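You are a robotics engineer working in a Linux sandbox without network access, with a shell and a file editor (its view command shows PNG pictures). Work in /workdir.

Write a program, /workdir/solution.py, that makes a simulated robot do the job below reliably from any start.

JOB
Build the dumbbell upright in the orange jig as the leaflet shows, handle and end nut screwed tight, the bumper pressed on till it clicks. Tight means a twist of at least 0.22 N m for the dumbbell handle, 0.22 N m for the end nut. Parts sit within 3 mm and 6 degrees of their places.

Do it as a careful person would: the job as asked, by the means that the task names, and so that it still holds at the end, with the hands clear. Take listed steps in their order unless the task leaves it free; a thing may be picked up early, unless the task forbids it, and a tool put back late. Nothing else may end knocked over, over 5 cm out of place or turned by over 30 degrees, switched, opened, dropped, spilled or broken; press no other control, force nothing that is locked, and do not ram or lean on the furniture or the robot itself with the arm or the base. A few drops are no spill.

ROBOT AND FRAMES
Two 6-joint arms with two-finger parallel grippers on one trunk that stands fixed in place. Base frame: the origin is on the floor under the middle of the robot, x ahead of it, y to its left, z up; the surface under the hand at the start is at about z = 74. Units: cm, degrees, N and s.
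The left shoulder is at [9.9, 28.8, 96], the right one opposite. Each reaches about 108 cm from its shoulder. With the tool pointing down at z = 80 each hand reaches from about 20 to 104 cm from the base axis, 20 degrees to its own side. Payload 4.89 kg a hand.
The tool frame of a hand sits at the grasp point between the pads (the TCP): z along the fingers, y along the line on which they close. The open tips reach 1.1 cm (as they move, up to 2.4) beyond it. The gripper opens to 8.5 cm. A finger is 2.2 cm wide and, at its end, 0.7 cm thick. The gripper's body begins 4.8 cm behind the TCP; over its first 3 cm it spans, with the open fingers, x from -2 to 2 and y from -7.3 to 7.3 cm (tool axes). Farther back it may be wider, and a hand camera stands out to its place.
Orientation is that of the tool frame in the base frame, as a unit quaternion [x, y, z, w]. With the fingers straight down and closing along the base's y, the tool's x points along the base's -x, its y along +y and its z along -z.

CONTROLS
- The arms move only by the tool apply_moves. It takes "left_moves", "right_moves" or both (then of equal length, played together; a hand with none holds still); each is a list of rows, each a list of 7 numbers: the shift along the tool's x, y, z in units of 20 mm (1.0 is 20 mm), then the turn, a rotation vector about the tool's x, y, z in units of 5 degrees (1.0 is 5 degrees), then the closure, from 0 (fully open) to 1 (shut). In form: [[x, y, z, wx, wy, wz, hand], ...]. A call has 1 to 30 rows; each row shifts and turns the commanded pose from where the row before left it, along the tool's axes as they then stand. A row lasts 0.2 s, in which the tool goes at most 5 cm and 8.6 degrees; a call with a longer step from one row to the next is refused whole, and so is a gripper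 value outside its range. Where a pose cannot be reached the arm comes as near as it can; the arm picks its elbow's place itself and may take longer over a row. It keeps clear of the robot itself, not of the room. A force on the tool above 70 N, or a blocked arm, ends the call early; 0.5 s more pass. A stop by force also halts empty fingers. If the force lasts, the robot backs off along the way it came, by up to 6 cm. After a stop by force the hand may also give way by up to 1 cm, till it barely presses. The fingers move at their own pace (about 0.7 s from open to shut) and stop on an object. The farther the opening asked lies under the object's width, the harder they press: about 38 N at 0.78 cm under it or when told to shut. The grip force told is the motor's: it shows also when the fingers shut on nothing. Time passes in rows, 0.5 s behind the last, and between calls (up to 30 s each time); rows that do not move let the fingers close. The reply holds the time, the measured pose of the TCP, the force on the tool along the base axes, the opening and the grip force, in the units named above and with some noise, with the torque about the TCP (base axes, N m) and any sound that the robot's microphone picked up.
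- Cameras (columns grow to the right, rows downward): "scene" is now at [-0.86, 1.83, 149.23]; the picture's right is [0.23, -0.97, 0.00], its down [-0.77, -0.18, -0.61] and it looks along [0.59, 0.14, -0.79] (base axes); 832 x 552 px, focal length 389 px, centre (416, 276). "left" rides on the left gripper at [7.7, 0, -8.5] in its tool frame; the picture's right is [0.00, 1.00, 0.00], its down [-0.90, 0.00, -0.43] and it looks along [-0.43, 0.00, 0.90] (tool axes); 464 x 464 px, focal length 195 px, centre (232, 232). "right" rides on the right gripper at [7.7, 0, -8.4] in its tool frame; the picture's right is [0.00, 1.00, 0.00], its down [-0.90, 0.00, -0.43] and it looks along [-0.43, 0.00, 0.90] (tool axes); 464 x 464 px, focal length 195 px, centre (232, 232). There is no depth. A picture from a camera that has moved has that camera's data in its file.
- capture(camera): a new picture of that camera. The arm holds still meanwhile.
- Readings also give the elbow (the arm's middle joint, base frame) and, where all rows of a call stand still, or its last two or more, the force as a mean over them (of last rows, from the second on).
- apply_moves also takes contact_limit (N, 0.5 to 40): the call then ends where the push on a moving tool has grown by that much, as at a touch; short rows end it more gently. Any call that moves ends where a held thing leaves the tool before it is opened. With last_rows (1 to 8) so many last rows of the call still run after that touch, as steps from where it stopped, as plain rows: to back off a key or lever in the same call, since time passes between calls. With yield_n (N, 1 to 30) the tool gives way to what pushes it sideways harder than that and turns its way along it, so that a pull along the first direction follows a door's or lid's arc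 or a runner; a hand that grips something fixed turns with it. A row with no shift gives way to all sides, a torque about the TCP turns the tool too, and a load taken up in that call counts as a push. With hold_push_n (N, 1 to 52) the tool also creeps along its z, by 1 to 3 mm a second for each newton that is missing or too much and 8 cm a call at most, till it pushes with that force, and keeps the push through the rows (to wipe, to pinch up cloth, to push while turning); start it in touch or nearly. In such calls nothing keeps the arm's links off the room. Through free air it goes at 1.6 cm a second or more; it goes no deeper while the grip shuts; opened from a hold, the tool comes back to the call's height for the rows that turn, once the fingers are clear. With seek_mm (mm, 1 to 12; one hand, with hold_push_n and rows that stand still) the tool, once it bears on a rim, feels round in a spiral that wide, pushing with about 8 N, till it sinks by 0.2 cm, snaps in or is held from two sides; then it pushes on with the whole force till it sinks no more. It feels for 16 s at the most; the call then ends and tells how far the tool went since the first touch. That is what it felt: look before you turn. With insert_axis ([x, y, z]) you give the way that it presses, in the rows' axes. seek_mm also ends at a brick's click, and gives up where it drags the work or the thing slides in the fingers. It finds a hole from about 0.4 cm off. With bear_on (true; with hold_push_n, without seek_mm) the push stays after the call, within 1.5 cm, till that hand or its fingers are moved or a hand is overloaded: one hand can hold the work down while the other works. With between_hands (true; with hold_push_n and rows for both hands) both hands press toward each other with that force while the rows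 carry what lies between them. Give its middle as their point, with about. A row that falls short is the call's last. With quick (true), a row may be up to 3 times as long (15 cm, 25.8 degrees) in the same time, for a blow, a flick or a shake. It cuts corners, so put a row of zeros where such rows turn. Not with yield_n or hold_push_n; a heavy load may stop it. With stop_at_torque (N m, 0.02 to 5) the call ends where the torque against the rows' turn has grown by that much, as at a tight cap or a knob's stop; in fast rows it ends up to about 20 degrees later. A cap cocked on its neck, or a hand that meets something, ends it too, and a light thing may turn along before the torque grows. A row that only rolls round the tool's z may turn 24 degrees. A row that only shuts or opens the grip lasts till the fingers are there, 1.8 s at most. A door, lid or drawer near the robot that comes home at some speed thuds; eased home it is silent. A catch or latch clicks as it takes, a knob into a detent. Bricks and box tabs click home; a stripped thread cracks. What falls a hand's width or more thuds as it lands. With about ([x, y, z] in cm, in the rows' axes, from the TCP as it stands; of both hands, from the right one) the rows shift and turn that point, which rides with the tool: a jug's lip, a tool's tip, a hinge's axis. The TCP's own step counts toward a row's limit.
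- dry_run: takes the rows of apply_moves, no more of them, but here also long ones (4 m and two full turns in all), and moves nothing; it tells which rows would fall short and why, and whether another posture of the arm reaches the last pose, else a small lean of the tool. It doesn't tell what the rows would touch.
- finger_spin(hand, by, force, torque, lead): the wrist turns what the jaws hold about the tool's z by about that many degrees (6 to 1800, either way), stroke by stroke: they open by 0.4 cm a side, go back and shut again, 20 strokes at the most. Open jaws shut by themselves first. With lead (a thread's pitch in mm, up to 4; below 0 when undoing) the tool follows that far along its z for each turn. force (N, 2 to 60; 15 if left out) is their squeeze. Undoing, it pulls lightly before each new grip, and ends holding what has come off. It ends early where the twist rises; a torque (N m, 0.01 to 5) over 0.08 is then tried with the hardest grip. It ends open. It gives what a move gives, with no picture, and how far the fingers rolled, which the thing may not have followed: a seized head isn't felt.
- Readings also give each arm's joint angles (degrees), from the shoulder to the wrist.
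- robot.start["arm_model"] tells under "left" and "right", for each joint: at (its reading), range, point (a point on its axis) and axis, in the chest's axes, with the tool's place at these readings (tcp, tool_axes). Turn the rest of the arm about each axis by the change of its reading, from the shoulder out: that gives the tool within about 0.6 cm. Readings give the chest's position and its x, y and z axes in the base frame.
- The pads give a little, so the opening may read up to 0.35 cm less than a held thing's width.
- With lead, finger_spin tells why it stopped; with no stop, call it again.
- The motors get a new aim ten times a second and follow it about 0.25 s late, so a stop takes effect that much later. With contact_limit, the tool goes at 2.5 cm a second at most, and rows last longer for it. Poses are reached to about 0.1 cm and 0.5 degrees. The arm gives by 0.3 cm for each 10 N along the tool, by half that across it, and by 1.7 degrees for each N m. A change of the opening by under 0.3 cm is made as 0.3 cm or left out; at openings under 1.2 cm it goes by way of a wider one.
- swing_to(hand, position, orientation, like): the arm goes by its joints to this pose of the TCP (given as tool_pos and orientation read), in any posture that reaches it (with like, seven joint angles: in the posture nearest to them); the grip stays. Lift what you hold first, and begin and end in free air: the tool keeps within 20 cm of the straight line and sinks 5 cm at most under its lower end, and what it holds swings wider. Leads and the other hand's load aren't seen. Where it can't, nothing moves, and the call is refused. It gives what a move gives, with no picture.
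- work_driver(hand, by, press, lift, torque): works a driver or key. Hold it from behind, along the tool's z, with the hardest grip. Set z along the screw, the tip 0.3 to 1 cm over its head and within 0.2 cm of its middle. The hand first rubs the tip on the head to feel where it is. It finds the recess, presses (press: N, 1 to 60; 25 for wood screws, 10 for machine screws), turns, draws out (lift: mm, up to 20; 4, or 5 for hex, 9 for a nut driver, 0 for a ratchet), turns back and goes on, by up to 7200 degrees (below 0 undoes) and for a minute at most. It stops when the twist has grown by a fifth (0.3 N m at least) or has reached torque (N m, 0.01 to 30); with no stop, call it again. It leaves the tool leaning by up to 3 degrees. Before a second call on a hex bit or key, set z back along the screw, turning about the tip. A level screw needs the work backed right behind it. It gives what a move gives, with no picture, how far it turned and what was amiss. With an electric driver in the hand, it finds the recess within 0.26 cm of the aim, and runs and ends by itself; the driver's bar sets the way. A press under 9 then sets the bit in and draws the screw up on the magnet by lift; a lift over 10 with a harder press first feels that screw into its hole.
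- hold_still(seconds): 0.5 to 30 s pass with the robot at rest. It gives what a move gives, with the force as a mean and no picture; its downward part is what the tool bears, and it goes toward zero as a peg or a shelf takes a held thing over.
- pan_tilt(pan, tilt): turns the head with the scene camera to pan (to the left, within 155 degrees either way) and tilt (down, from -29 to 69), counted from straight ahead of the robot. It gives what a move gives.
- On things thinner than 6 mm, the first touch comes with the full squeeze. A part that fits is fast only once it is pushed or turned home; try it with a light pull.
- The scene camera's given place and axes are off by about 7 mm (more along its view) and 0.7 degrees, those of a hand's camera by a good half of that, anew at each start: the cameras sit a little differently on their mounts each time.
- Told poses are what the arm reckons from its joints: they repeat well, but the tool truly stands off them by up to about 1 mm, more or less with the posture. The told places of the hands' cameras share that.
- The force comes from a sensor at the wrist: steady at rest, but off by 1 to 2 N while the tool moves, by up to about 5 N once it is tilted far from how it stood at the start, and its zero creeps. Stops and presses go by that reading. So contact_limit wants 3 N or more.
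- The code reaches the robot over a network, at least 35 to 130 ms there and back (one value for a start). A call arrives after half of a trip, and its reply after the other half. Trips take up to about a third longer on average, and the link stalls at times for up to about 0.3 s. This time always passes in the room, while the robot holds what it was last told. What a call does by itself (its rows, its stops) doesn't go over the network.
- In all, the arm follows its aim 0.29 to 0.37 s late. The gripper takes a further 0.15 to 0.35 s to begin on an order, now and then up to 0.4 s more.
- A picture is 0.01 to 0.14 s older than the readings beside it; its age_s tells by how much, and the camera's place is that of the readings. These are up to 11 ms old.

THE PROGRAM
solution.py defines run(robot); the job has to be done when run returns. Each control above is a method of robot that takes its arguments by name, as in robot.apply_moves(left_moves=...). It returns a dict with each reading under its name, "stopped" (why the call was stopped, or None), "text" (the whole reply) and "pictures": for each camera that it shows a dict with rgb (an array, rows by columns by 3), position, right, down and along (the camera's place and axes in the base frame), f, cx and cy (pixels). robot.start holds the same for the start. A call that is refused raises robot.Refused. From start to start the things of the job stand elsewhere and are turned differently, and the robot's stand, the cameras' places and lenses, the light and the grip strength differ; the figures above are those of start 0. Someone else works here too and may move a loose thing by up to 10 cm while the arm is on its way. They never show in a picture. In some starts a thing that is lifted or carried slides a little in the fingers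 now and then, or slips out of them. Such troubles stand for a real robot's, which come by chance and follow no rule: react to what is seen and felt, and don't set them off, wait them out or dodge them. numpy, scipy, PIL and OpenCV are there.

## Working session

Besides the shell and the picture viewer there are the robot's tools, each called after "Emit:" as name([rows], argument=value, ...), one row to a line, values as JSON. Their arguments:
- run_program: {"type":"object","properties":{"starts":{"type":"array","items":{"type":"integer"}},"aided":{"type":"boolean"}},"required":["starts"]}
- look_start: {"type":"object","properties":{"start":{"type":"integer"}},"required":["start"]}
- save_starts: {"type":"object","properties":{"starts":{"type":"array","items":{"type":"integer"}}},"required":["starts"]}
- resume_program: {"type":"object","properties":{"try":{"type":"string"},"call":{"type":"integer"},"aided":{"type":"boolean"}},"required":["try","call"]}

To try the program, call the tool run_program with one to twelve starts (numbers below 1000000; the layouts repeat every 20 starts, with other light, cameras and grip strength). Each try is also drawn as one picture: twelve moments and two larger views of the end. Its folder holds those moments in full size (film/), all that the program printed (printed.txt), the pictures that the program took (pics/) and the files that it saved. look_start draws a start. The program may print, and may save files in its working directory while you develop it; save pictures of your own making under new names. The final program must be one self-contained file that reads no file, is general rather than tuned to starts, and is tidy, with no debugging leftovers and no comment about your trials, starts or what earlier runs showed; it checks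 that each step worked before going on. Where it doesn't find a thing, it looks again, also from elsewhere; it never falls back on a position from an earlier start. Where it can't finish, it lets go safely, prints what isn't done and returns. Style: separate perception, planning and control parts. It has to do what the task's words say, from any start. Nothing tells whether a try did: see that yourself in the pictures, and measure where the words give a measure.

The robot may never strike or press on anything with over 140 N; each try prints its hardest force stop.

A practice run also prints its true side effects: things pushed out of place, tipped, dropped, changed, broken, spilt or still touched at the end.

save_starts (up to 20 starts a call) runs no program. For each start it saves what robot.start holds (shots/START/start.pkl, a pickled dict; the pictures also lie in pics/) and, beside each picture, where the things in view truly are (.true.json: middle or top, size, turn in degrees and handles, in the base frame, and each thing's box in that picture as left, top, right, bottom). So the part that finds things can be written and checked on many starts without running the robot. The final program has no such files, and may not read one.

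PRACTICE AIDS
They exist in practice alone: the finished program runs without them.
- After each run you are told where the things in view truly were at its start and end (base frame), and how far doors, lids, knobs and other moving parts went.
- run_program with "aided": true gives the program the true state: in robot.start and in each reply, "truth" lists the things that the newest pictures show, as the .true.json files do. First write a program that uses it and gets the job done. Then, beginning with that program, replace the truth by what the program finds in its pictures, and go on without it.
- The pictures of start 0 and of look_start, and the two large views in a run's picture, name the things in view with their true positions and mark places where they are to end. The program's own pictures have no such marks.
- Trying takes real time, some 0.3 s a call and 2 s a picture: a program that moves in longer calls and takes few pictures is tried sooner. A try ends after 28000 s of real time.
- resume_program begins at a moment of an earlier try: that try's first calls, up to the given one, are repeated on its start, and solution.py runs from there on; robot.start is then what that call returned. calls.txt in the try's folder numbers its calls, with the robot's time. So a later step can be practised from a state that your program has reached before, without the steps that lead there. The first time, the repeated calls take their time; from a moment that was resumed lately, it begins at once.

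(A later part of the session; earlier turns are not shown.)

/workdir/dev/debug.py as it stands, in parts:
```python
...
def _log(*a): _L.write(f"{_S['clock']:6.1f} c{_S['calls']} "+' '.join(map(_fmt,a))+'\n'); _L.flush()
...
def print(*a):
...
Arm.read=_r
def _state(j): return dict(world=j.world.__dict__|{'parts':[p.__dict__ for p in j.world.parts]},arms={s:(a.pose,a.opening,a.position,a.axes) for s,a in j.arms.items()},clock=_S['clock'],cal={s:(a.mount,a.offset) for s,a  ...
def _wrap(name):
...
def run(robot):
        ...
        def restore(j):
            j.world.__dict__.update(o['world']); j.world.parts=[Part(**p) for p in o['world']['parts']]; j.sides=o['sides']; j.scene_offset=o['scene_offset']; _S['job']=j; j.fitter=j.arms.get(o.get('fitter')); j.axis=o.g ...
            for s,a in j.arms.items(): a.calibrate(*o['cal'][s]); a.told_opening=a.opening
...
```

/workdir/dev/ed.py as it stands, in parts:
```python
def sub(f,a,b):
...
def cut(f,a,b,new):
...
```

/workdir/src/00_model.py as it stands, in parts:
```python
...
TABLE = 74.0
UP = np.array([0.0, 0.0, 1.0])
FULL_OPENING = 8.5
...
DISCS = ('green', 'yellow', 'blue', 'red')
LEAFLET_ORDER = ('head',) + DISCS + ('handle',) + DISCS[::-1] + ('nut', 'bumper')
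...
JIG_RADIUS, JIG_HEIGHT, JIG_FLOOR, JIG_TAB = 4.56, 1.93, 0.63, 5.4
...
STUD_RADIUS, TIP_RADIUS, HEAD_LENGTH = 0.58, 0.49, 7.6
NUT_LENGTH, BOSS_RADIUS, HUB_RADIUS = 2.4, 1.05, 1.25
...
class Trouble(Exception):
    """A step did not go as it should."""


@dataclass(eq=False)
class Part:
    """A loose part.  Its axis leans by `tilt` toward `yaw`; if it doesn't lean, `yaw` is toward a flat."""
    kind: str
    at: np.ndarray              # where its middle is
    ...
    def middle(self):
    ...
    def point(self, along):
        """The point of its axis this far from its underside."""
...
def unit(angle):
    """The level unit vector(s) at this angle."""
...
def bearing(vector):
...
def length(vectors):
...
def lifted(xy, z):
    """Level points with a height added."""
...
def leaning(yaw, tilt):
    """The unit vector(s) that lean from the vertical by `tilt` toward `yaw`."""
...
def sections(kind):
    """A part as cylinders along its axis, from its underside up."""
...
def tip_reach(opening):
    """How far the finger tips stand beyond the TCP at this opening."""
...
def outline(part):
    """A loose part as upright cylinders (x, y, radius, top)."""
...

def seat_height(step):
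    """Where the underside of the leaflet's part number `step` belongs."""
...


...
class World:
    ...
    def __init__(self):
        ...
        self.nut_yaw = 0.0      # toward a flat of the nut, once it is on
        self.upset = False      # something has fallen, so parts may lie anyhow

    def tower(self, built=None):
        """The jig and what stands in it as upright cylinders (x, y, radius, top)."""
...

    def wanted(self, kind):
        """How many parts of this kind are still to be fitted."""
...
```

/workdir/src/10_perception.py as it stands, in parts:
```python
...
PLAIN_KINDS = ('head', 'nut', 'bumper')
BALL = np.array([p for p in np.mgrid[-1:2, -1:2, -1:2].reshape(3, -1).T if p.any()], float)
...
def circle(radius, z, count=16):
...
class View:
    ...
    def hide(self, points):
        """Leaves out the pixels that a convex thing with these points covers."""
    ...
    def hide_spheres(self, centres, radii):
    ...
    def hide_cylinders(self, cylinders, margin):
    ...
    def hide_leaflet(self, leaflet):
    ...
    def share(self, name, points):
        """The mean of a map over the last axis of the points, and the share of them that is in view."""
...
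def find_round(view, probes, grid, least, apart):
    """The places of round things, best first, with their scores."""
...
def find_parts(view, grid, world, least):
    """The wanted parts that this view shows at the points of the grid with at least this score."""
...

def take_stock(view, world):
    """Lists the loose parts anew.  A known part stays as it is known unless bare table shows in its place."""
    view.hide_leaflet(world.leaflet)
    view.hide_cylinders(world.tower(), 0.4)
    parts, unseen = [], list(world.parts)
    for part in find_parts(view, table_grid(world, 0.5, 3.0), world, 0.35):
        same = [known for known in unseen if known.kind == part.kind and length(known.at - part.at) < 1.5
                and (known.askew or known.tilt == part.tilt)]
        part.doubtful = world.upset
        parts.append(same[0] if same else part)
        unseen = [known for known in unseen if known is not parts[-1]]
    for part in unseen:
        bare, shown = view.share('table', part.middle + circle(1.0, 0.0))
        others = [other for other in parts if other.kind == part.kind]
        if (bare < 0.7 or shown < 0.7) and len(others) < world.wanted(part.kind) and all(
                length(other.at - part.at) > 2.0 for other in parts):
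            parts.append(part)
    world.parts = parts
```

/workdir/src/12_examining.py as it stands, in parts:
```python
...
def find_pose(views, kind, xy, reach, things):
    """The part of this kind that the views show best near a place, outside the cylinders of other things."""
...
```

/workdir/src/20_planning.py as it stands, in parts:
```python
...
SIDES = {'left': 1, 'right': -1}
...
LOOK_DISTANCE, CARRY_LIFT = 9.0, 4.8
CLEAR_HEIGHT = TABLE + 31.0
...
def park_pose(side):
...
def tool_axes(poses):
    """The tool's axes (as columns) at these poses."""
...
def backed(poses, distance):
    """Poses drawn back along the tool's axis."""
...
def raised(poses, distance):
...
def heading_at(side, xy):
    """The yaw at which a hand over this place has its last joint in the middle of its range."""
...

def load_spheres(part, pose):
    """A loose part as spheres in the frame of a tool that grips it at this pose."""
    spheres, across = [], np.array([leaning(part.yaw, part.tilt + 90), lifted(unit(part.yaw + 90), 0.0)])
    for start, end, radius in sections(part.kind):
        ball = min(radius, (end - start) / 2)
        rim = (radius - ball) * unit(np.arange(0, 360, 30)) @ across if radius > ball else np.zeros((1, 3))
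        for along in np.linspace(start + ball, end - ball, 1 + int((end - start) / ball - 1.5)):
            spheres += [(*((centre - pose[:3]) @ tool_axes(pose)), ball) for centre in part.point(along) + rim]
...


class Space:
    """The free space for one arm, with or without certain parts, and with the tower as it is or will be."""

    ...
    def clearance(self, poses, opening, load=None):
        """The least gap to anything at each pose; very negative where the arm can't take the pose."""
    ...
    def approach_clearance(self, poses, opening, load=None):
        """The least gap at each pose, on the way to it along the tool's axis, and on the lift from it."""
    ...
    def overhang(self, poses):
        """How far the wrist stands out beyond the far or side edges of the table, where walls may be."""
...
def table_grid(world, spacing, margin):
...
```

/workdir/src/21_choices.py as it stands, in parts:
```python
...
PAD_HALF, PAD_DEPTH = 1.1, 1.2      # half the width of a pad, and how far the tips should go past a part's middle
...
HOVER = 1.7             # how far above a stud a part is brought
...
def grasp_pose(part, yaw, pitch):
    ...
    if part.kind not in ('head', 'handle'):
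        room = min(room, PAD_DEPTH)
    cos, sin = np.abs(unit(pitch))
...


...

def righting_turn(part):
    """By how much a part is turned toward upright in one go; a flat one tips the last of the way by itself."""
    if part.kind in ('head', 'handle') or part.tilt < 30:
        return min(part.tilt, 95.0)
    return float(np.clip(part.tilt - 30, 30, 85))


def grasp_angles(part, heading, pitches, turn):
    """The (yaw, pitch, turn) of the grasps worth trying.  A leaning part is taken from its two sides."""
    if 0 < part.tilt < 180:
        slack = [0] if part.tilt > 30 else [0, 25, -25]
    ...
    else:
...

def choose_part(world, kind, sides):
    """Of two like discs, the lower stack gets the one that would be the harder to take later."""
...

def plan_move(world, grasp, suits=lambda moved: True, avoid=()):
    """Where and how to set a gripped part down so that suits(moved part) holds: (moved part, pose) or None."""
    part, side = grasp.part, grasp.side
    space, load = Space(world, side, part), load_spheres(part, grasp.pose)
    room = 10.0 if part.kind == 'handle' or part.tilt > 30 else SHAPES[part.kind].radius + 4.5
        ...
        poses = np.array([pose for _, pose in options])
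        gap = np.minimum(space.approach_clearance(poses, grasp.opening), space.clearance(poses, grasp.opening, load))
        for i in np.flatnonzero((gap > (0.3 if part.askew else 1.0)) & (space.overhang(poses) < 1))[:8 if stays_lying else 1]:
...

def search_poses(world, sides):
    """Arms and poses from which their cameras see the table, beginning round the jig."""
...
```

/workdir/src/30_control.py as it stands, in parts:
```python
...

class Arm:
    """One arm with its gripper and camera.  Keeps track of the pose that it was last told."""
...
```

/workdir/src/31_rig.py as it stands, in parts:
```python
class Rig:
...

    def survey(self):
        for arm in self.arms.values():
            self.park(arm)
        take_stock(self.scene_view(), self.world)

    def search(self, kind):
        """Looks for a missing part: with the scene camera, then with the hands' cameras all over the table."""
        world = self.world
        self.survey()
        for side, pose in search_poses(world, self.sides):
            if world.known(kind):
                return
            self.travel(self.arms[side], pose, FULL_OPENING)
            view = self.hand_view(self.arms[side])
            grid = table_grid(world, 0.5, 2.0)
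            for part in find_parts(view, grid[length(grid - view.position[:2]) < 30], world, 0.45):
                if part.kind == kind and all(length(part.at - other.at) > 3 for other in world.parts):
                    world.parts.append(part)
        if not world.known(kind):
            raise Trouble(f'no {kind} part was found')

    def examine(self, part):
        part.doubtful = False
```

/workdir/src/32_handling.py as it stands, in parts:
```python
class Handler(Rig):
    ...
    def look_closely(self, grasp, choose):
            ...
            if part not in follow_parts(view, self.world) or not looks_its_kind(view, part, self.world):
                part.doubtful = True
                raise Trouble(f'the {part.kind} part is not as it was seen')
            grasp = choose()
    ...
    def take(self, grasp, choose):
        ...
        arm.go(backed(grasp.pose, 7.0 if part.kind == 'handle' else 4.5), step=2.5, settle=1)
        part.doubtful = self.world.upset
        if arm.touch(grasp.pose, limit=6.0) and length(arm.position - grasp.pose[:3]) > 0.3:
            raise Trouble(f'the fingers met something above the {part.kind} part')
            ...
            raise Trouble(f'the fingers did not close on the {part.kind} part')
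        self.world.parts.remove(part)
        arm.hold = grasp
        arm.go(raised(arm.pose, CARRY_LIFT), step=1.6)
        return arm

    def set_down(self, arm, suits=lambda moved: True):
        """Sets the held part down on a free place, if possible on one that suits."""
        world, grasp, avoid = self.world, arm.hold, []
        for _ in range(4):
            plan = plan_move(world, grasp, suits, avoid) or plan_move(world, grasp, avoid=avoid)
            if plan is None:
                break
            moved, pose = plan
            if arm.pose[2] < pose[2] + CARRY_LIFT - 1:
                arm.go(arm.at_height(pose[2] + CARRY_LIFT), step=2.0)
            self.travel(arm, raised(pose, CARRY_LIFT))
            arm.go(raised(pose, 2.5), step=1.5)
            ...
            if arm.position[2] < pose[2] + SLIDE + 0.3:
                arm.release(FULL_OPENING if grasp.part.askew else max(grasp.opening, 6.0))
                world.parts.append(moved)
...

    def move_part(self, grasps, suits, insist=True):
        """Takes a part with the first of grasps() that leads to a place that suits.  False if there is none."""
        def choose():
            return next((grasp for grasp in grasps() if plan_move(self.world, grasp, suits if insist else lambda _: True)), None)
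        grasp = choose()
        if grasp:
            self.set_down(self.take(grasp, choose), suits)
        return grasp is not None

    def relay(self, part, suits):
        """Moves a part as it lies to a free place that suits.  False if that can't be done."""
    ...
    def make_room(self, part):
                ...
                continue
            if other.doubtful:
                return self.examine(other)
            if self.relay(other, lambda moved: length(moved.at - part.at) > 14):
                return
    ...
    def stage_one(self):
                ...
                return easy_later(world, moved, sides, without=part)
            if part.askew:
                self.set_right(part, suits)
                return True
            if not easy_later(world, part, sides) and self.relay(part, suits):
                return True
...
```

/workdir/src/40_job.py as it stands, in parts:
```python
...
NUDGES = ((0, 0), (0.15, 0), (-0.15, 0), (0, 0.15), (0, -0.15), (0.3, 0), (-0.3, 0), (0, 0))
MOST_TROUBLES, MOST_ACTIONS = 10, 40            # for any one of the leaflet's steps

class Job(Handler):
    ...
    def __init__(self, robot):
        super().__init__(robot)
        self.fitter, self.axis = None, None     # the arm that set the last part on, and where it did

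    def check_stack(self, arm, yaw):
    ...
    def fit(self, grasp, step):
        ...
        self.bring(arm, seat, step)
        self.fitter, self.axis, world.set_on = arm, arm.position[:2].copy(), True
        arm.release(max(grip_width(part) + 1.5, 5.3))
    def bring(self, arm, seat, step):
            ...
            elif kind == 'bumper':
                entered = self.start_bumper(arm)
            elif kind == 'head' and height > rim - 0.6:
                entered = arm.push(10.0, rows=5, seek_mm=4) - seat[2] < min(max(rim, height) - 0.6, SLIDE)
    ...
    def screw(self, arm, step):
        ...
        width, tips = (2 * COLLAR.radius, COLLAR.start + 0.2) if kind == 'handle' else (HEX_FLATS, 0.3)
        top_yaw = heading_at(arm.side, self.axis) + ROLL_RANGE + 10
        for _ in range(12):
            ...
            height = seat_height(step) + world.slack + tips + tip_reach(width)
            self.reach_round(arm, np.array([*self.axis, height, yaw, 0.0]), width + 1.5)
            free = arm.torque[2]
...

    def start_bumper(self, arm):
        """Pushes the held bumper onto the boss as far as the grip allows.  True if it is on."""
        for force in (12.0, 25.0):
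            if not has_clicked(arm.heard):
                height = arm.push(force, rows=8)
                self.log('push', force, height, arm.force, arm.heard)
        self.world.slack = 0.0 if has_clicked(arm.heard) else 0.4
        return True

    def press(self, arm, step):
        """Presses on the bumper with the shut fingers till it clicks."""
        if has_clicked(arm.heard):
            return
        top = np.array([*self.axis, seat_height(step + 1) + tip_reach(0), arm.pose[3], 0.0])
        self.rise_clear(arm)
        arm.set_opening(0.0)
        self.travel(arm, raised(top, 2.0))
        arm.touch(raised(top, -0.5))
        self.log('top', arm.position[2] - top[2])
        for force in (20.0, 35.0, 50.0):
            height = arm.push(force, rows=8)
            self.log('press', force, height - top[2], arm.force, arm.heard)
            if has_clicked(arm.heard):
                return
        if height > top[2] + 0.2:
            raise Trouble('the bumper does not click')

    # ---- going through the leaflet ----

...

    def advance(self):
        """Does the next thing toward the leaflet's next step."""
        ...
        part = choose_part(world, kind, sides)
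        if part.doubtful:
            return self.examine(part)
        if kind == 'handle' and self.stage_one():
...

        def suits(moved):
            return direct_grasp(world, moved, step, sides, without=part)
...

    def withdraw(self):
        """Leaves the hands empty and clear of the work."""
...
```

```bash
cd /workdir && cat > /tmp/e5.py <<'EOF'
from ed import *
sub('00_model.py','''    """A step did not go as it should."""
''','''    """A step did not go as it should."""
    weight = 1          # toward giving that step up


class NotFound(Trouble):
    weight = 5
''')
sub('00_model.py','''        self.upset = False      # something has fallen, so parts may lie anyhow
''','''        self.upset = False      # something has fallen, so parts may lie anyhow
        self.refuted = []       # (kind, place) where a close look showed no such part
''')
sub('00_model.py','''    def wanted(self, kind):''','''    def is_refuted(self, kind, xy):
        return any(kind == other and length(xy - place) < 2.0 for other, place in self.refuted)

    def add(self, part):
        """Enters a part that was seen from close by, in place of what was less well known of it."""
        rivals = sorted(self.known(part.kind), key=lambda other: (length(other.at - part.at) > 3.0, not other.doubtful))
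        if rivals and (len(rivals) >= self.wanted(part.kind) or length(rivals[0].at - part.at) < 3.0):
            self.parts.remove(rivals[0])
        self.parts.append(part)

    def wanted(self, kind):''')
sub('10_perception.py','''    for part in find_parts(view, table_grid(world, 0.5, 3.0), world, 0.35):
''','''    for part in find_parts(view, table_grid(world, 0.5, 3.0), world, 0.35):
        if world.is_refuted(part.kind, part.at):
            continue
''')
cut('10_perception.py',"def take_stock","    view.hide_leaflet(world.leaflet)\n    view.hide_cyl",'''def find_strays(view, world, kind):
    """Places with the material of this kind that no known part explains, the clearest first."""
    for part in world.parts:
        only_hub = part.kind in DISCS and part.kind != kind
        view.hide_cylinders([(*part.at, HUB_RADIUS, part.middle[2] + 0.6)] if only_hub else outline(part), 0.4)
    grid = table_grid(world, 0.5, 1.5)
    grid = grid[length(grid - view.position[:2]) < 1.6 * (view.position[2] - TABLE)]
    probes = [(kind if kind in DISCS else 'plain', np.vstack([circle(0.4, 1.5, 6), circle(0.9, 1.5, 10)]), 1.0)]
    return [xy for xy, _ in find_round(view, probes, grid, 0.45, 4.0) if not world.is_refuted(kind, xy)]


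def take_stock(view, world):
    """Lists the loose parts anew.  A known part stays as it is known unless bare table shows in its place."""
''')
cut('10_perception.py',"    view.hide_leaflet(world.leaflet)\n    view.hide_cyl",None,'''    view.hide_leaflet(world.leaflet)
    view.hide_cylinders(world.tower(), 0.4)
    found = [part for part in find_parts(view, table_grid(world, 0.5, 3.0), world, 0.35)
             if not world.is_refuted(part.kind, part.at)]
    parts = []
    for known in world.parts:
        same = [part for part in found if part.kind == known.kind and (known.askew or known.tilt == part.tilt)
                and length(known.at - part.at) < (3.0 if known.askew else 1.5)]
        if same:
            found.remove(same[0])
            parts.append(known)
    for part in found:
        part.doubtful = world.upset
    parts += found
    for known in world.parts:
        bare, shown = view.share('table', known.middle + circle(1.0, 0.0))
        if known not in parts and (bare < 0.7 or shown < 0.7 or (known.askew and not known.doubtful)):
            if sum(part.kind == known.kind for part in parts) < world.wanted(known.kind):
                parts.append(known)
    world.parts = parts


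''')
open('/workdir/src/12_examining.py','a').write('''def read_place(views, world, sought, reach):
    """The parts that close views show round the place of a sought one.  The clearest explains its pixels first."""
    kinds = {sought.kind}
    if sought.kind in PLAIN_KINDS:
        kinds |= {kind for kind in PLAIN_KINDS if world.wanted(kind) and all(part.doubtful for part in world.known(kind))}
    sure = [part for part in world.parts if not part.doubtful and length(part.at - sought.at) < 14]
    things = [c for c in world.tower() if c[2] > STUD_RADIUS] + [c for part in sure for c in outline(part)]
    found, explained = [], [part for part in sure if part.kind == sought.kind or {part.kind, sought.kind}.isdisjoint(DISCS)]
    while sought.kind in kinds:
        for view in views:
            for part in explained:
                spheres = load_spheres(part, np.zeros(5))
                view.hide_spheres(spheres[:, :3] @ tool_axes(np.zeros(5)).T, spheres[:, 3] + 0.15)
        best = max((find_pose(views, kind, sought.at, reach, things) for kind in sorted(kinds)), key=lambda part: part.score)
        if best.score < (12.0 if best.kind in DISCS + ('head', 'handle') else 7.0):
            break
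        kinds.remove(best.kind)
        found, explained = found + [best], [best]
    return found


''')
# a part's spheres belong to the model
cut('20_planning.py',"def load_spheres","class Space",'''def load_spheres(part, pose):
    """A loose part as spheres in the frame of a tool that grips it at this pose."""
    centres, radii = part_spheres(part)
    return np.column_stack([(centres - pose[:3]) @ tool_axes(pose), radii])


''')
sub('00_model.py',"def seat_height",'''def part_spheres(part):
    """A loose part as the centres and radii of spheres."""
    spheres, across = [], np.array([leaning(part.yaw, part.tilt + 90), lifted(unit(part.yaw + 90), 0.0)])
    for start, end, radius in sections(part.kind):
        ball = min(radius, (end - start) / 2)
        rim = (radius - ball) * unit(np.arange(0, 360, 30)) @ across if radius > ball else np.zeros((1, 3))
        for along in np.linspace(start + ball, end - ball, 1 + int((end - start) / ball - 1.5)):
            spheres += [(*centre, ball) for centre in part.point(along) + rim]
    return np.array(spheres)[:, :3], np.array(spheres)[:, 3]


def seat_height''')
sub('12_examining.py','''                spheres = load_spheres(part, np.zeros(5))
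                view.hide_spheres(spheres[:, :3] @ tool_axes(np.zeros(5)).T, spheres[:, 3] + 0.15)
''','''                centres, radii = part_spheres(part)
                view.hide((centres[:, None] + (radii[:, None, None] + 0.2) * BALL).reshape(-1, 3))
''')
sub('21_choices.py',"        room = min(room, PAD_DEPTH)","        room = min(room - 0.15 * (part.rise > 0), PAD_DEPTH if part.tilt > 30 else 0.7)")
cut('21_choices.py',"def righting_turn","def grasp_angles",'''def righting_turn(part):
    """By how much a part is turned toward upright in one go; all but the handle tip the last of the way themselves."""
    return part.tilt if part.kind == 'handle' or part.tilt < 30 else float(np.clip(part.tilt - 28, 30, 85))


def release_opening(grasp):
    return FULL_OPENING if grasp.part.askew else max(grasp.opening, 6.0)


''')
sub('21_choices.py',"gap = np.minimum(space.approach_clearance(poses, grasp.opening), space.clearance(poses, grasp.opening, load))","gap = np.minimum(space.approach_clearance(poses, opening), space.clearance(poses, opening, load))")
sub('21_choices.py',"    space, load = Space(world, side, part), load_spheres(part, grasp.pose)","    space, load, opening = Space(world, side, part), load_spheres(part, grasp.pose), release_opening(grasp)")
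sub('32_handling.py',"FULL_OPENING if grasp.part.askew else max(grasp.opening, 6.0)","release_opening(grasp)")
cut('21_choices.py',"def search_poses",None,'''def examining_poses(world, sides, point):
    """An arm, and the poses from which its camera sees a point from several sides."""
    def poses_of(side):
        space, heading, poses = Space(world, side), heading_at(side, point[:2]), []
        for turn in (-125, -40, 45, 130):
            options = np.array([backed([*point, heading + turn + more, pitch], distance) for distance in (10, 14, 19)
                                for pitch in (-15, 0, 20, 40) for more in (0, 25, -25)])
            good = np.flatnonzero((space.clearance(options, FULL_OPENING) > 1.8) & (space.overhang(options) < 4))
            poses += [options[i] for i in good[:1]]
        return poses
    nearest_first = sorted(sides, key=lambda side: -SIDES[side] * point[1])
    return max(((side, poses_of(side)) for side in nearest_first), key=lambda option: len(option[1]))


def search_poses(world, sides, start):
    """Arms and poses from which their cameras see the whole table, beginning round a place."""
    for xy in sorted(table_grid(world, 20.0, 9.0), key=lambda xy: length(xy - start)):
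        for side in sorted(sides, key=lambda side: -SIDES[side] * xy[1]):
            pose = np.array([*xy, CLEAR_HEIGHT, heading_at(side, xy), 0.0])
            if Space(world, side).clearance(pose, FULL_OPENING)[0] > 1.5:
                yield side, pose
                break


''')
cut('31_rig.py',"    def survey(self)",None,'''    def survey(self):
        for arm in self.arms.values():
            self.park(arm)
        view = self.scene_view()
        take_stock(view, self.world)
        return view

    def examine(self, sought, reach=3.5):
        """Looks from several sides at the place of a part that may lie anyhow, and enters what is there."""
        world, views = self.world, []
        side, poses = examining_poses(world, self.sides, sought.middle)
        for pose in poses:
            self.travel(self.arms[side], pose, FULL_OPENING)
            views.append(self.hand_view(self.arms[side], table_only=False))
        found = read_place(views, world, sought, reach) if views else []
        self.log('found', *[(p.kind, p.at, round(p.yaw), round(p.tilt), round(p.rise, 2), round(p.score, 1)) for p in found])
        if sought in world.parts:
            world.parts.remove(sought)
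        for part in found:
            world.add(part)
        if all(part.kind != sought.kind for part in found):
            world.refuted.append((sought.kind, sought.at))

    def sweep(self, start):
        """Views of the table: the scene camera's, then those of the hands' cameras all over it."""
        yield self.survey()
        for side, pose in search_poses(self.world, self.sides, start):
            self.travel(self.arms[side], pose, FULL_OPENING)
            yield self.hand_view(self.arms[side])

    def search(self, kind, start):
        """Looks for one more part of this kind, beginning round a place."""
        world, count = self.world, len(self.world.known(kind))
        for view in self.sweep(start):
            for xy in find_strays(view, world, kind)[:3]:
                if len(world.known(kind)) <= count:
                    self.examine(Part(kind, xy, tilt=90.0 * (kind == 'handle')), reach=9.0 if kind == 'handle' else 4.0)
            if len(world.known(kind)) > count:
                return
        world.refuted.clear()
        raise NotFound(f'a {kind} part is missing')


''')
sub('32_handling.py',"        part.doubtful = self.world.upset\n","        part.doubtful = True\n")
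sub('32_handling.py','''        self.world.parts.remove(part)
        arm.hold = grasp
        arm.go(raised(arm.pose, CARRY_LIFT), step=1.6)
        return arm
''','''        self.world.parts.remove(part)
        arm.hold = grasp
        self.lift(arm)
        return arm

    def lift(self, arm):
        """Lifts the held part; from the stack with care, and till it is above the stud."""
        world = self.world
        if length(arm.pose[:2] - world.jig) > JIG_RADIUS:
            return arm.go(raised(arm.pose, CARRY_LIFT), step=1.6)
        over = max(cylinder[3] for cylinder in world.tower()) + HOVER + (arm.load[:, 2] + arm.load[:, 3]).max()
        if arm.pose[2] < over and arm.touch(arm.at_height(over), limit=10.0):
            grasp = arm.hold
            arm.release(grasp.opening)
            raise Stuck(grasp)
''')
sub('30_control.py',"class Arm:",'''class Stuck(Trouble):
    """A gripped part does not come off the stack."""

    def __init__(self, grasp):
        super().__init__(f'the {grasp.part.kind} part is fast on the stack')
        self.grasp = grasp


class Arm:''')
sub('32_handling.py','''            if other.doubtful:
                return self.examine(other)
''','')
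cut('32_handling.py',"            if part.doubtful:\n                self.examine(part)","            def suits","\n")
sub('32_handling.py','''            if part.askew:
                self.set_right(part, suits)
                return True
            if not easy_later''','''            if not part.askew and not easy_later''')
cut('32_handling.py',"    def move_part","    def relay",'''    def move_part(self, grasps, suits, insist=True):
        """Moves a part with the first of grasps() that leads to a free place; with insist, to one that suits."""
        def choose():
            return next((grasp for grasp in grasps() if plan_move(self.world, grasp, suits if insist else anywhere)), None)
        grasp = choose()
        if grasp:
            self.set_down(self.take(grasp, choose), suits)
        return grasp is not None

''')
sub('32_handling.py',"suits=lambda moved: True","suits=anywhere")
sub('21_choices.py',"def plan_move(world, grasp, suits=lambda moved: True,",'''def anywhere(_):
    return True


def plan_move(world, grasp, suits=anywhere,''')

sub('40_job.py',"        self.fitter, self.axis = None, None     # the arm that set the last part on, and where it did\n","""        self.fitter, self.spot = None, None     # the arm that set the last part on, and its pose then
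        self.slip = None                        # a slip that has not been seen to yet
""")
sub('40_job.py',"self.fitter, self.axis, world.set_on = arm, arm.position[:2].copy(), True","self.fitter, self.spot, world.set_on = arm, np.array([*arm.position, *seat[3:]]), True")
sub('40_job.py',"heading_at(arm.side, self.axis)","heading_at(arm.side, self.spot[:2])")
sub('40_job.py',"np.array([*self.axis, height, yaw, 0.0])","np.array([*self.spot[:2], height, yaw, 0.0])")
sub('40_job.py',"                entered = self.start_bumper(arm)\n","                entered = self.start_bumper(arm)\n")
cut('40_job.py',"    def start_bumper","    # ---- going through",'''    def start_bumper(self, arm):
        """Pushes the held bumper onto the boss as far as its soft grip allows."""
        if not has_clicked(arm.heard):
            arm.push(20.0)
        return True

    def press(self, arm, step):
        """Presses on the bumper with the shut fingers till it clicks."""
        if has_clicked(arm.heard):
            return
        world, top = self.world, np.array([*self.spot[:2], seat_height(step + 1) + tip_reach(0), self.spot[3], 0.0])
        self.rise_clear(arm)
        arm.set_opening(0.0)
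        self.travel(arm, raised(top, 2.0))
        if arm.touch(raised(top, -0.7)) and arm.position[2] > top[2] - 0.3:
            self.log('top', arm.position[2] - top[2])
            for force in (20.0, 35.0, 50.0):
                height = arm.push(force) - top[2]
                self.log('press', force, height, arm.force, arm.heard)
                if has_clicked(arm.heard):
                    return
            if height < 0.05:
                return
        world.set_on = False
        raise Slip('bumper', world.jig)

''')
cut('40_job.py',"    def advance(self)","    def withdraw",'''    def see_to_slip(self):
        """Finds the part that has slipped.  A disc may have slid down the stud to its place."""
        world, kind, place = self.world, self.slip.kind, self.slip.place
        self.slip, step = None, world.built
        if length(place - world.jig) < 8.0:
            self.examine(Part(kind, world.jig, rise=seat_height(step) - TABLE))
        for part in world.known(kind):
            if kind == LEAFLET_ORDER[step] and is_seated(part, world, step):
                world.parts.remove(part)
                world.built += 1
        if len(world.known(kind)) < world.wanted(kind):
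            self.search(kind, place)

    def advance(self):
        """Does the next thing toward the leaflet's next step."""
        world, sides = self.world, self.sides
        step, kind = world.built, LEAFLET_ORDER[world.built]
        if world.set_on:
            return self.fasten(step)
        if self.slip:
            return self.see_to_slip()
        for part in world.parts:
            if part.doubtful:
                return self.examine(part)
        for part in world.parts:
            if part.askew and (length(part.at - world.jig) < 10.0 or kind == 'handle') and not cover_of(world, part):
                return self.set_right(part, anywhere)
        if not world.known(kind):
            return self.search(kind, world.jig)
        if kind == 'handle' and self.stage_one():
            return
        part = choose_part(world, kind, sides)

        def suits(moved):
            return direct_grasp(world, moved, step, sides, without=part)
        grasp = direct_grasp(world, part, step, sides)
        if grasp:
            self.fit(grasp, step)
        elif not part.stands:
            self.set_right(part, suits)
        elif not self.relay(part, suits):
            self.make_room(part)

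    def free_hands(self):
        """Sets down what a hand holds, and draws each hand back from what it is close to."""
        for arm in self.arms.values():
            if arm.hold:
                if length(arm.pose[:2] - self.world.jig) < JIG_RADIUS:
                    self.lift(arm)
                self.set_down(arm)
            elif length(arm.pose[:3] - park_pose(arm.side)[:3]) > 3:
                arm.release(max(arm.told_opening, arm.opening + 1.0))
                if arm.pose[2] < TABLE + 9 or Space(self.world, arm.side).clearance(arm.pose, arm.opening)[0] < 1.2:
                    arm.go(backed(arm.pose, 7.0), step=2.0)

    def take_note(self, trouble):
        """Draws the conclusions from what went wrong."""
        world, kind = self.world, LEAFLET_ORDER[self.world.built]
        print(f'step {world.built + 1}: {trouble}')
        if isinstance(trouble, Slip):
            self.slip, world.upset, world.refuted = trouble, True, []
        elif isinstance(trouble, Stuck):
            arm, part = self.arms[trouble.grasp.side], trouble.grasp.part
            if part.kind == kind and length(arm.pose[:2] - world.jig) < 0.5:
                self.fitter, self.spot, world.set_on = arm, arm.pose.copy(), True
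                world.slack, world.nut_yaw = 0.8 * THREAD_ENTRY.get(kind, 0.0), arm.pose[3] + 30
            else:
                world.parts.append(part)

    def do_step(self, step):
        troubles, shaken = 0, False
        for _ in range(MOST_ACTIONS):
            try:
                if shaken:
                    self.free_hands()
                    self.survey()
                    shaken = False
                self.advance()
            except Trouble as trouble:
                if self.world.built == step:
                    self.take_note(trouble)
                troubles, shaken = troubles + trouble.weight, True
            if self.world.built > step:
                return
            if troubles >= MOST_TROUBLES:
                break
        raise Trouble(f'step {step + 1} could not be done')

    def build(self):
        self.find_work_place()
        self.calibrate()
        while self.world.built < len(LEAFLET_ORDER):
            self.do_step(self.world.built)
        if self.check_stack(self.fitter, self.spot[3]) is None:
            print('the bumper does not show on top of the dumbbell')

''')
sub('21_choices.py',"def choose_part",'''def is_seated(part, world, step):
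    """Whether a disc lies in its place as number `step`."""
    return (part.kind in DISCS and part.tilt < 8 and length(part.at - world.jig) < 0.45
            and abs(TABLE + part.rise - seat_height(step)) < 0.45)


def choose_part''')
sub('40_job.py',"MOST_TROUBLES, MOST_ACTIONS = 10, 40 ","MOST_TROUBLES, MOST_ACTIONS = 14, 60 ")
s=open('/workdir/dev/debug.py').read()
s=s.replace("j.axis=o.get('axis')","j.spot=o.get('spot'); j.slip=o.get('slip') and Slip(*o['slip'])").replace("axis=j.axis)","spot=j.spot,slip=j.slip and (j.slip.kind,j.slip.place))")
open('/workdir/dev/debug.py','w').write(s)
EOF
dev/py /tmp/e5.py && cat > dev/exp_drop.py <<'EOF'


# drops parts on purpose, then lets the job's own recovery find them and set them right
def _build(j):
    rng=np.random.default_rng(int(abs(j.robot.start['left_tool_pos'][0])*100)+SEED)
    j.find_work_place(); j.calibrate(); w=j.world
    for kind in DROPS:
        try:
            if not w.known(kind): _log('PRINT','LOST',kind); continue
            p=w.known(kind)[rng.integers(len(w.known(kind)))]
            def choose():
                if kind=='handle': return next(moving_grasps(w,p,j.sides),None)
                return direct_grasp(w,p,7,j.sides,built=0)
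            g=choose()
            if not g or p.askew: _log('PRINT','NOGRASP',kind); continue
            a=j.take(g,choose)
            st=a.pose.copy(); st[:2]=w.jig+(8 if kind!='handle' else 14)*unit(bearing(p.at-w.jig)+rng.uniform(-40,40)); st[2]=rng.uniform(82,100) if kind not in('head','handle') else rng.uniform(84,92)
            if kind=='handle' and p.stands: st[2]+=11
            st[3]=heading_at(a.side,st[:2])
            j.travel(a,st); a.hold=None
            rows=a.rows_to(st+np.r_[rng.normal(0,1.0,2),0,0,0],1.0,7); a.told_opening=6.5; a.play([r[:6]+a.row()[6:] for r in rows])
            _log('PRINT','DROP',kind,st[:3]); j.take_note(Slip(kind,st[:2])); shaken=True
        except Trouble as e:
            j.take_note(e); shaken=True
        for n in range(25):
            try:
                if shaken: j.free_hands(); j.survey(); shaken=False
                d=[p for p in w.parts if p.doubtful]; k=sorted([p for p in w.parts if p.askew],key=lambda p:cover_of(w,p) is not None)
                if j.slip: j.see_to_slip()
                elif d: j.examine(d[0])
                elif k: j.set_right(k[0],anywhere)
                else: break
            except Trouble as e:
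                j.take_note(e); shaken=True
        else: _log('PRINT','GAVE UP',kind); break
    w.built=12
Job.build=_build
_ex=Job.examine
def _e(j,sought,**k):
    _ex(j,sought,**k); T=_S['truth']; T=T['things'] if isinstance(T,dict) else T or []
    _log('  truth',*[(t['name'][:9],t['centre'],t['tilt']) for t in T if length(np.array(t['centre'][:2])-sought.at)<5])
Job.examine=_e
SEED=0; DROPS=['nut','bumper','green','nut','bumper','red','head','nut','bumper','blue']
EOF
python build.py dev/debug.py dev/exp_drop.py && python -c "import solution"; rm -f log.txt
cat > dev/sum2.py <<'EOF'
import sys,glob,re
for d in sorted(glob.glob('/workdir/runs/'+sys.argv[1]+'*')):
    L=open(d+'/log.txt').read().split('\n'); print('==',d[-12:],L[-2][:7])
    for l in L:
        if re.search(r'PRINT|  ! |found|truth|set_right|make_room|search',l) and 'heard: thud' not in l and 'as much' not in l:
            l=re.sub(r'np.float\d\d|array|stopped in row|[()\'\[\],]','',l[7:]); l=re.sub(r'(\d\.\d)\d+',r'\1',l); l=re.sub(' +',' ',l)
            if 'slipped' in l and 'DROP' in prev: continue
            prev=l; print(l[:150] if 'truth' not in l else '      '+l[l.index('truth'):][:120])
EOF
```

```text
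(no output)
```

Emit:
run_program(starts=[24], aided=true)

```text
start 24: the program ran to its end; ended at 638 s after 310 calls; force stops 1, the hardest at 106 N; side effects: db nut was dropped, not set down; db green high was dropped, not set down; picture: runs/023_start24/film.png
truly, at the start (base frame, cm): studded head middle [69.5, 17.8, 77.8], turned -83.0 degrees; green weight disc middle [67.5, -1.5, 74.5], turned -65.0 degrees; yellow weight disc middle [68.2, 28.3, 74.5], turned 85.0 degrees; blue weight disc middle [54.6, -26.4, 74.6], turned 6.0 degrees; red weight disc middle [53.8, 53.0, 74.7], turned -28.0 degrees; red weight disc middle [44.1, 29.9, 74.7], turned 1.0 degrees; blue weight disc middle [44.7, 7.7, 74.6], turned 170.0 degrees; yellow weight disc middle [54.6, 40.9, 74.5], turned -9.0 degrees; green weight disc middle [53.0, 2.5, 74.5], turned -177.0 degrees; dumbbell handle middle [44.7, -10.3, 75.9], turned -128.0 degrees; end nut middle [51.5, 17.5, 75.2], turned -64.0 degrees; end bumper middle [64.8, -17.4, 74.6], turned 144.0 degrees; leaflet middle [85.9, 25.3, 87.3], turned -92.0 degrees
truly, at the end (base frame, cm): studded head middle [41.4, 40.3, 77.8], turned -40.0 degrees; green weight disc middle [67.5, -1.5, 74.5], turned -65.0 degrees; yellow weight disc middle [68.2, 28.3, 74.5], turned 85.0 degrees; blue weight disc middle [54.6, -26.4, 74.6], turned 6.0 degrees; red weight disc middle [53.8, 53.0, 74.7], turned -28.0 degrees; red weight disc middle [44.1, 27.0, 74.7], turned -3.0 degrees; blue weight disc middle [44.7, 7.7, 74.6], turned 170.0 degrees; yellow weight disc middle [54.6, 40.9, 74.5], turned -9.0 degrees; green weight disc middle [53.1, 6.7, 74.5], turned -180.0 degrees; dumbbell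 handle middle [44.7, -10.3, 75.9], turned -128.0 degrees; end nut middle [37.4, 17.1, 75.2], turned 65.0 degrees; end bumper middle [74.2, 16.5, 74.6], turned 114.0 degrees
the dumbbell is built
```

```bash
cd /workdir && python dev/sum2.py 023 | head -90
```

```text
== /023_start24  638.3 
c44 PRINT step 1: the nut part is not as it was seen
c55 found nut 51.5 17.5 -3 0 0.0 20.3
      truth end nut 51.5 17.5 75.2 0
c64 PRINT step 1: the bumper part does not hold still
c75 PRINT DROP green 53.9 6.8 98.8
c86 found green 53.1 6.7 -148 0 0.0 24.8
      truth green wei 53.1 6.7 74.5 0
c95 PRINT DROP nut 49.9 12.7 90.8
c106 found
      truth
c115 found nut 45.5 17.8 -23 180 0.0 21.3
      truth
c115 set_right nut 45.5 17.8
c136 found nut 37.3 15.7 30 90 0.0 15.1
      truth end nut 37.6 15.9 76.0 90
c136 set_right nut 37.3 15.7
c157 found nut 37.1 17.5 51 0 0.0 22.0
      truth end nut 37.1 17.5 75.2 0
c171 PRINT DROP bumper 59.9 6.1 94.3
c174 search bumper 59.9 6.1 
c176 ! left 18 left hand: the force on the tool passed its limit at 106 N the readings are from after the stop 92.6 64.0 85.4 8.4
c176 PRINT step 1: the left arm was stopped: 18 left hand: the force on the tool passed its limit at 106 N the readings are from after the stop; the c
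c187 PRINT DROP red 55.2 21.3 82.6
c199 found red 54. 21.5 7 0 0.0 35.5
      truth red weigh 53.9 21.6 74.7 0
c207 PRINT DROP head 64.0 18.9 85.9
c218 found
      truth
c227 found head 59. 24.2 110 104 0.0 17.6
      truth studded h 59.0 24.2 75.5 104
c227 set_right head 59. 24.2
c227 make_room head 59. 24.2
c238 set_right head 59. 24.2
c259 found head 41.4 40.2 140 0 0.0 19.4
      truth studded h 41.4 40.3 77.8 0
c268 PRINT DROP nut 50.6 17.1 90.0
c279 found nut 51.3 15.3 -168 90 0.0 16.4
      truth end nut 51.0 15.3 76.0 90
c279 set_right nut 51.3 15.3
c299 found nut 37.5 17.1 66 0 0.0 21.6
      truth end nut 37.4 17.1 75.2 0
c299 PRINT LOST bumper
c307 PRINT step 1: the blue part does not hold still
c310 PRINT the dumbbell is built
```

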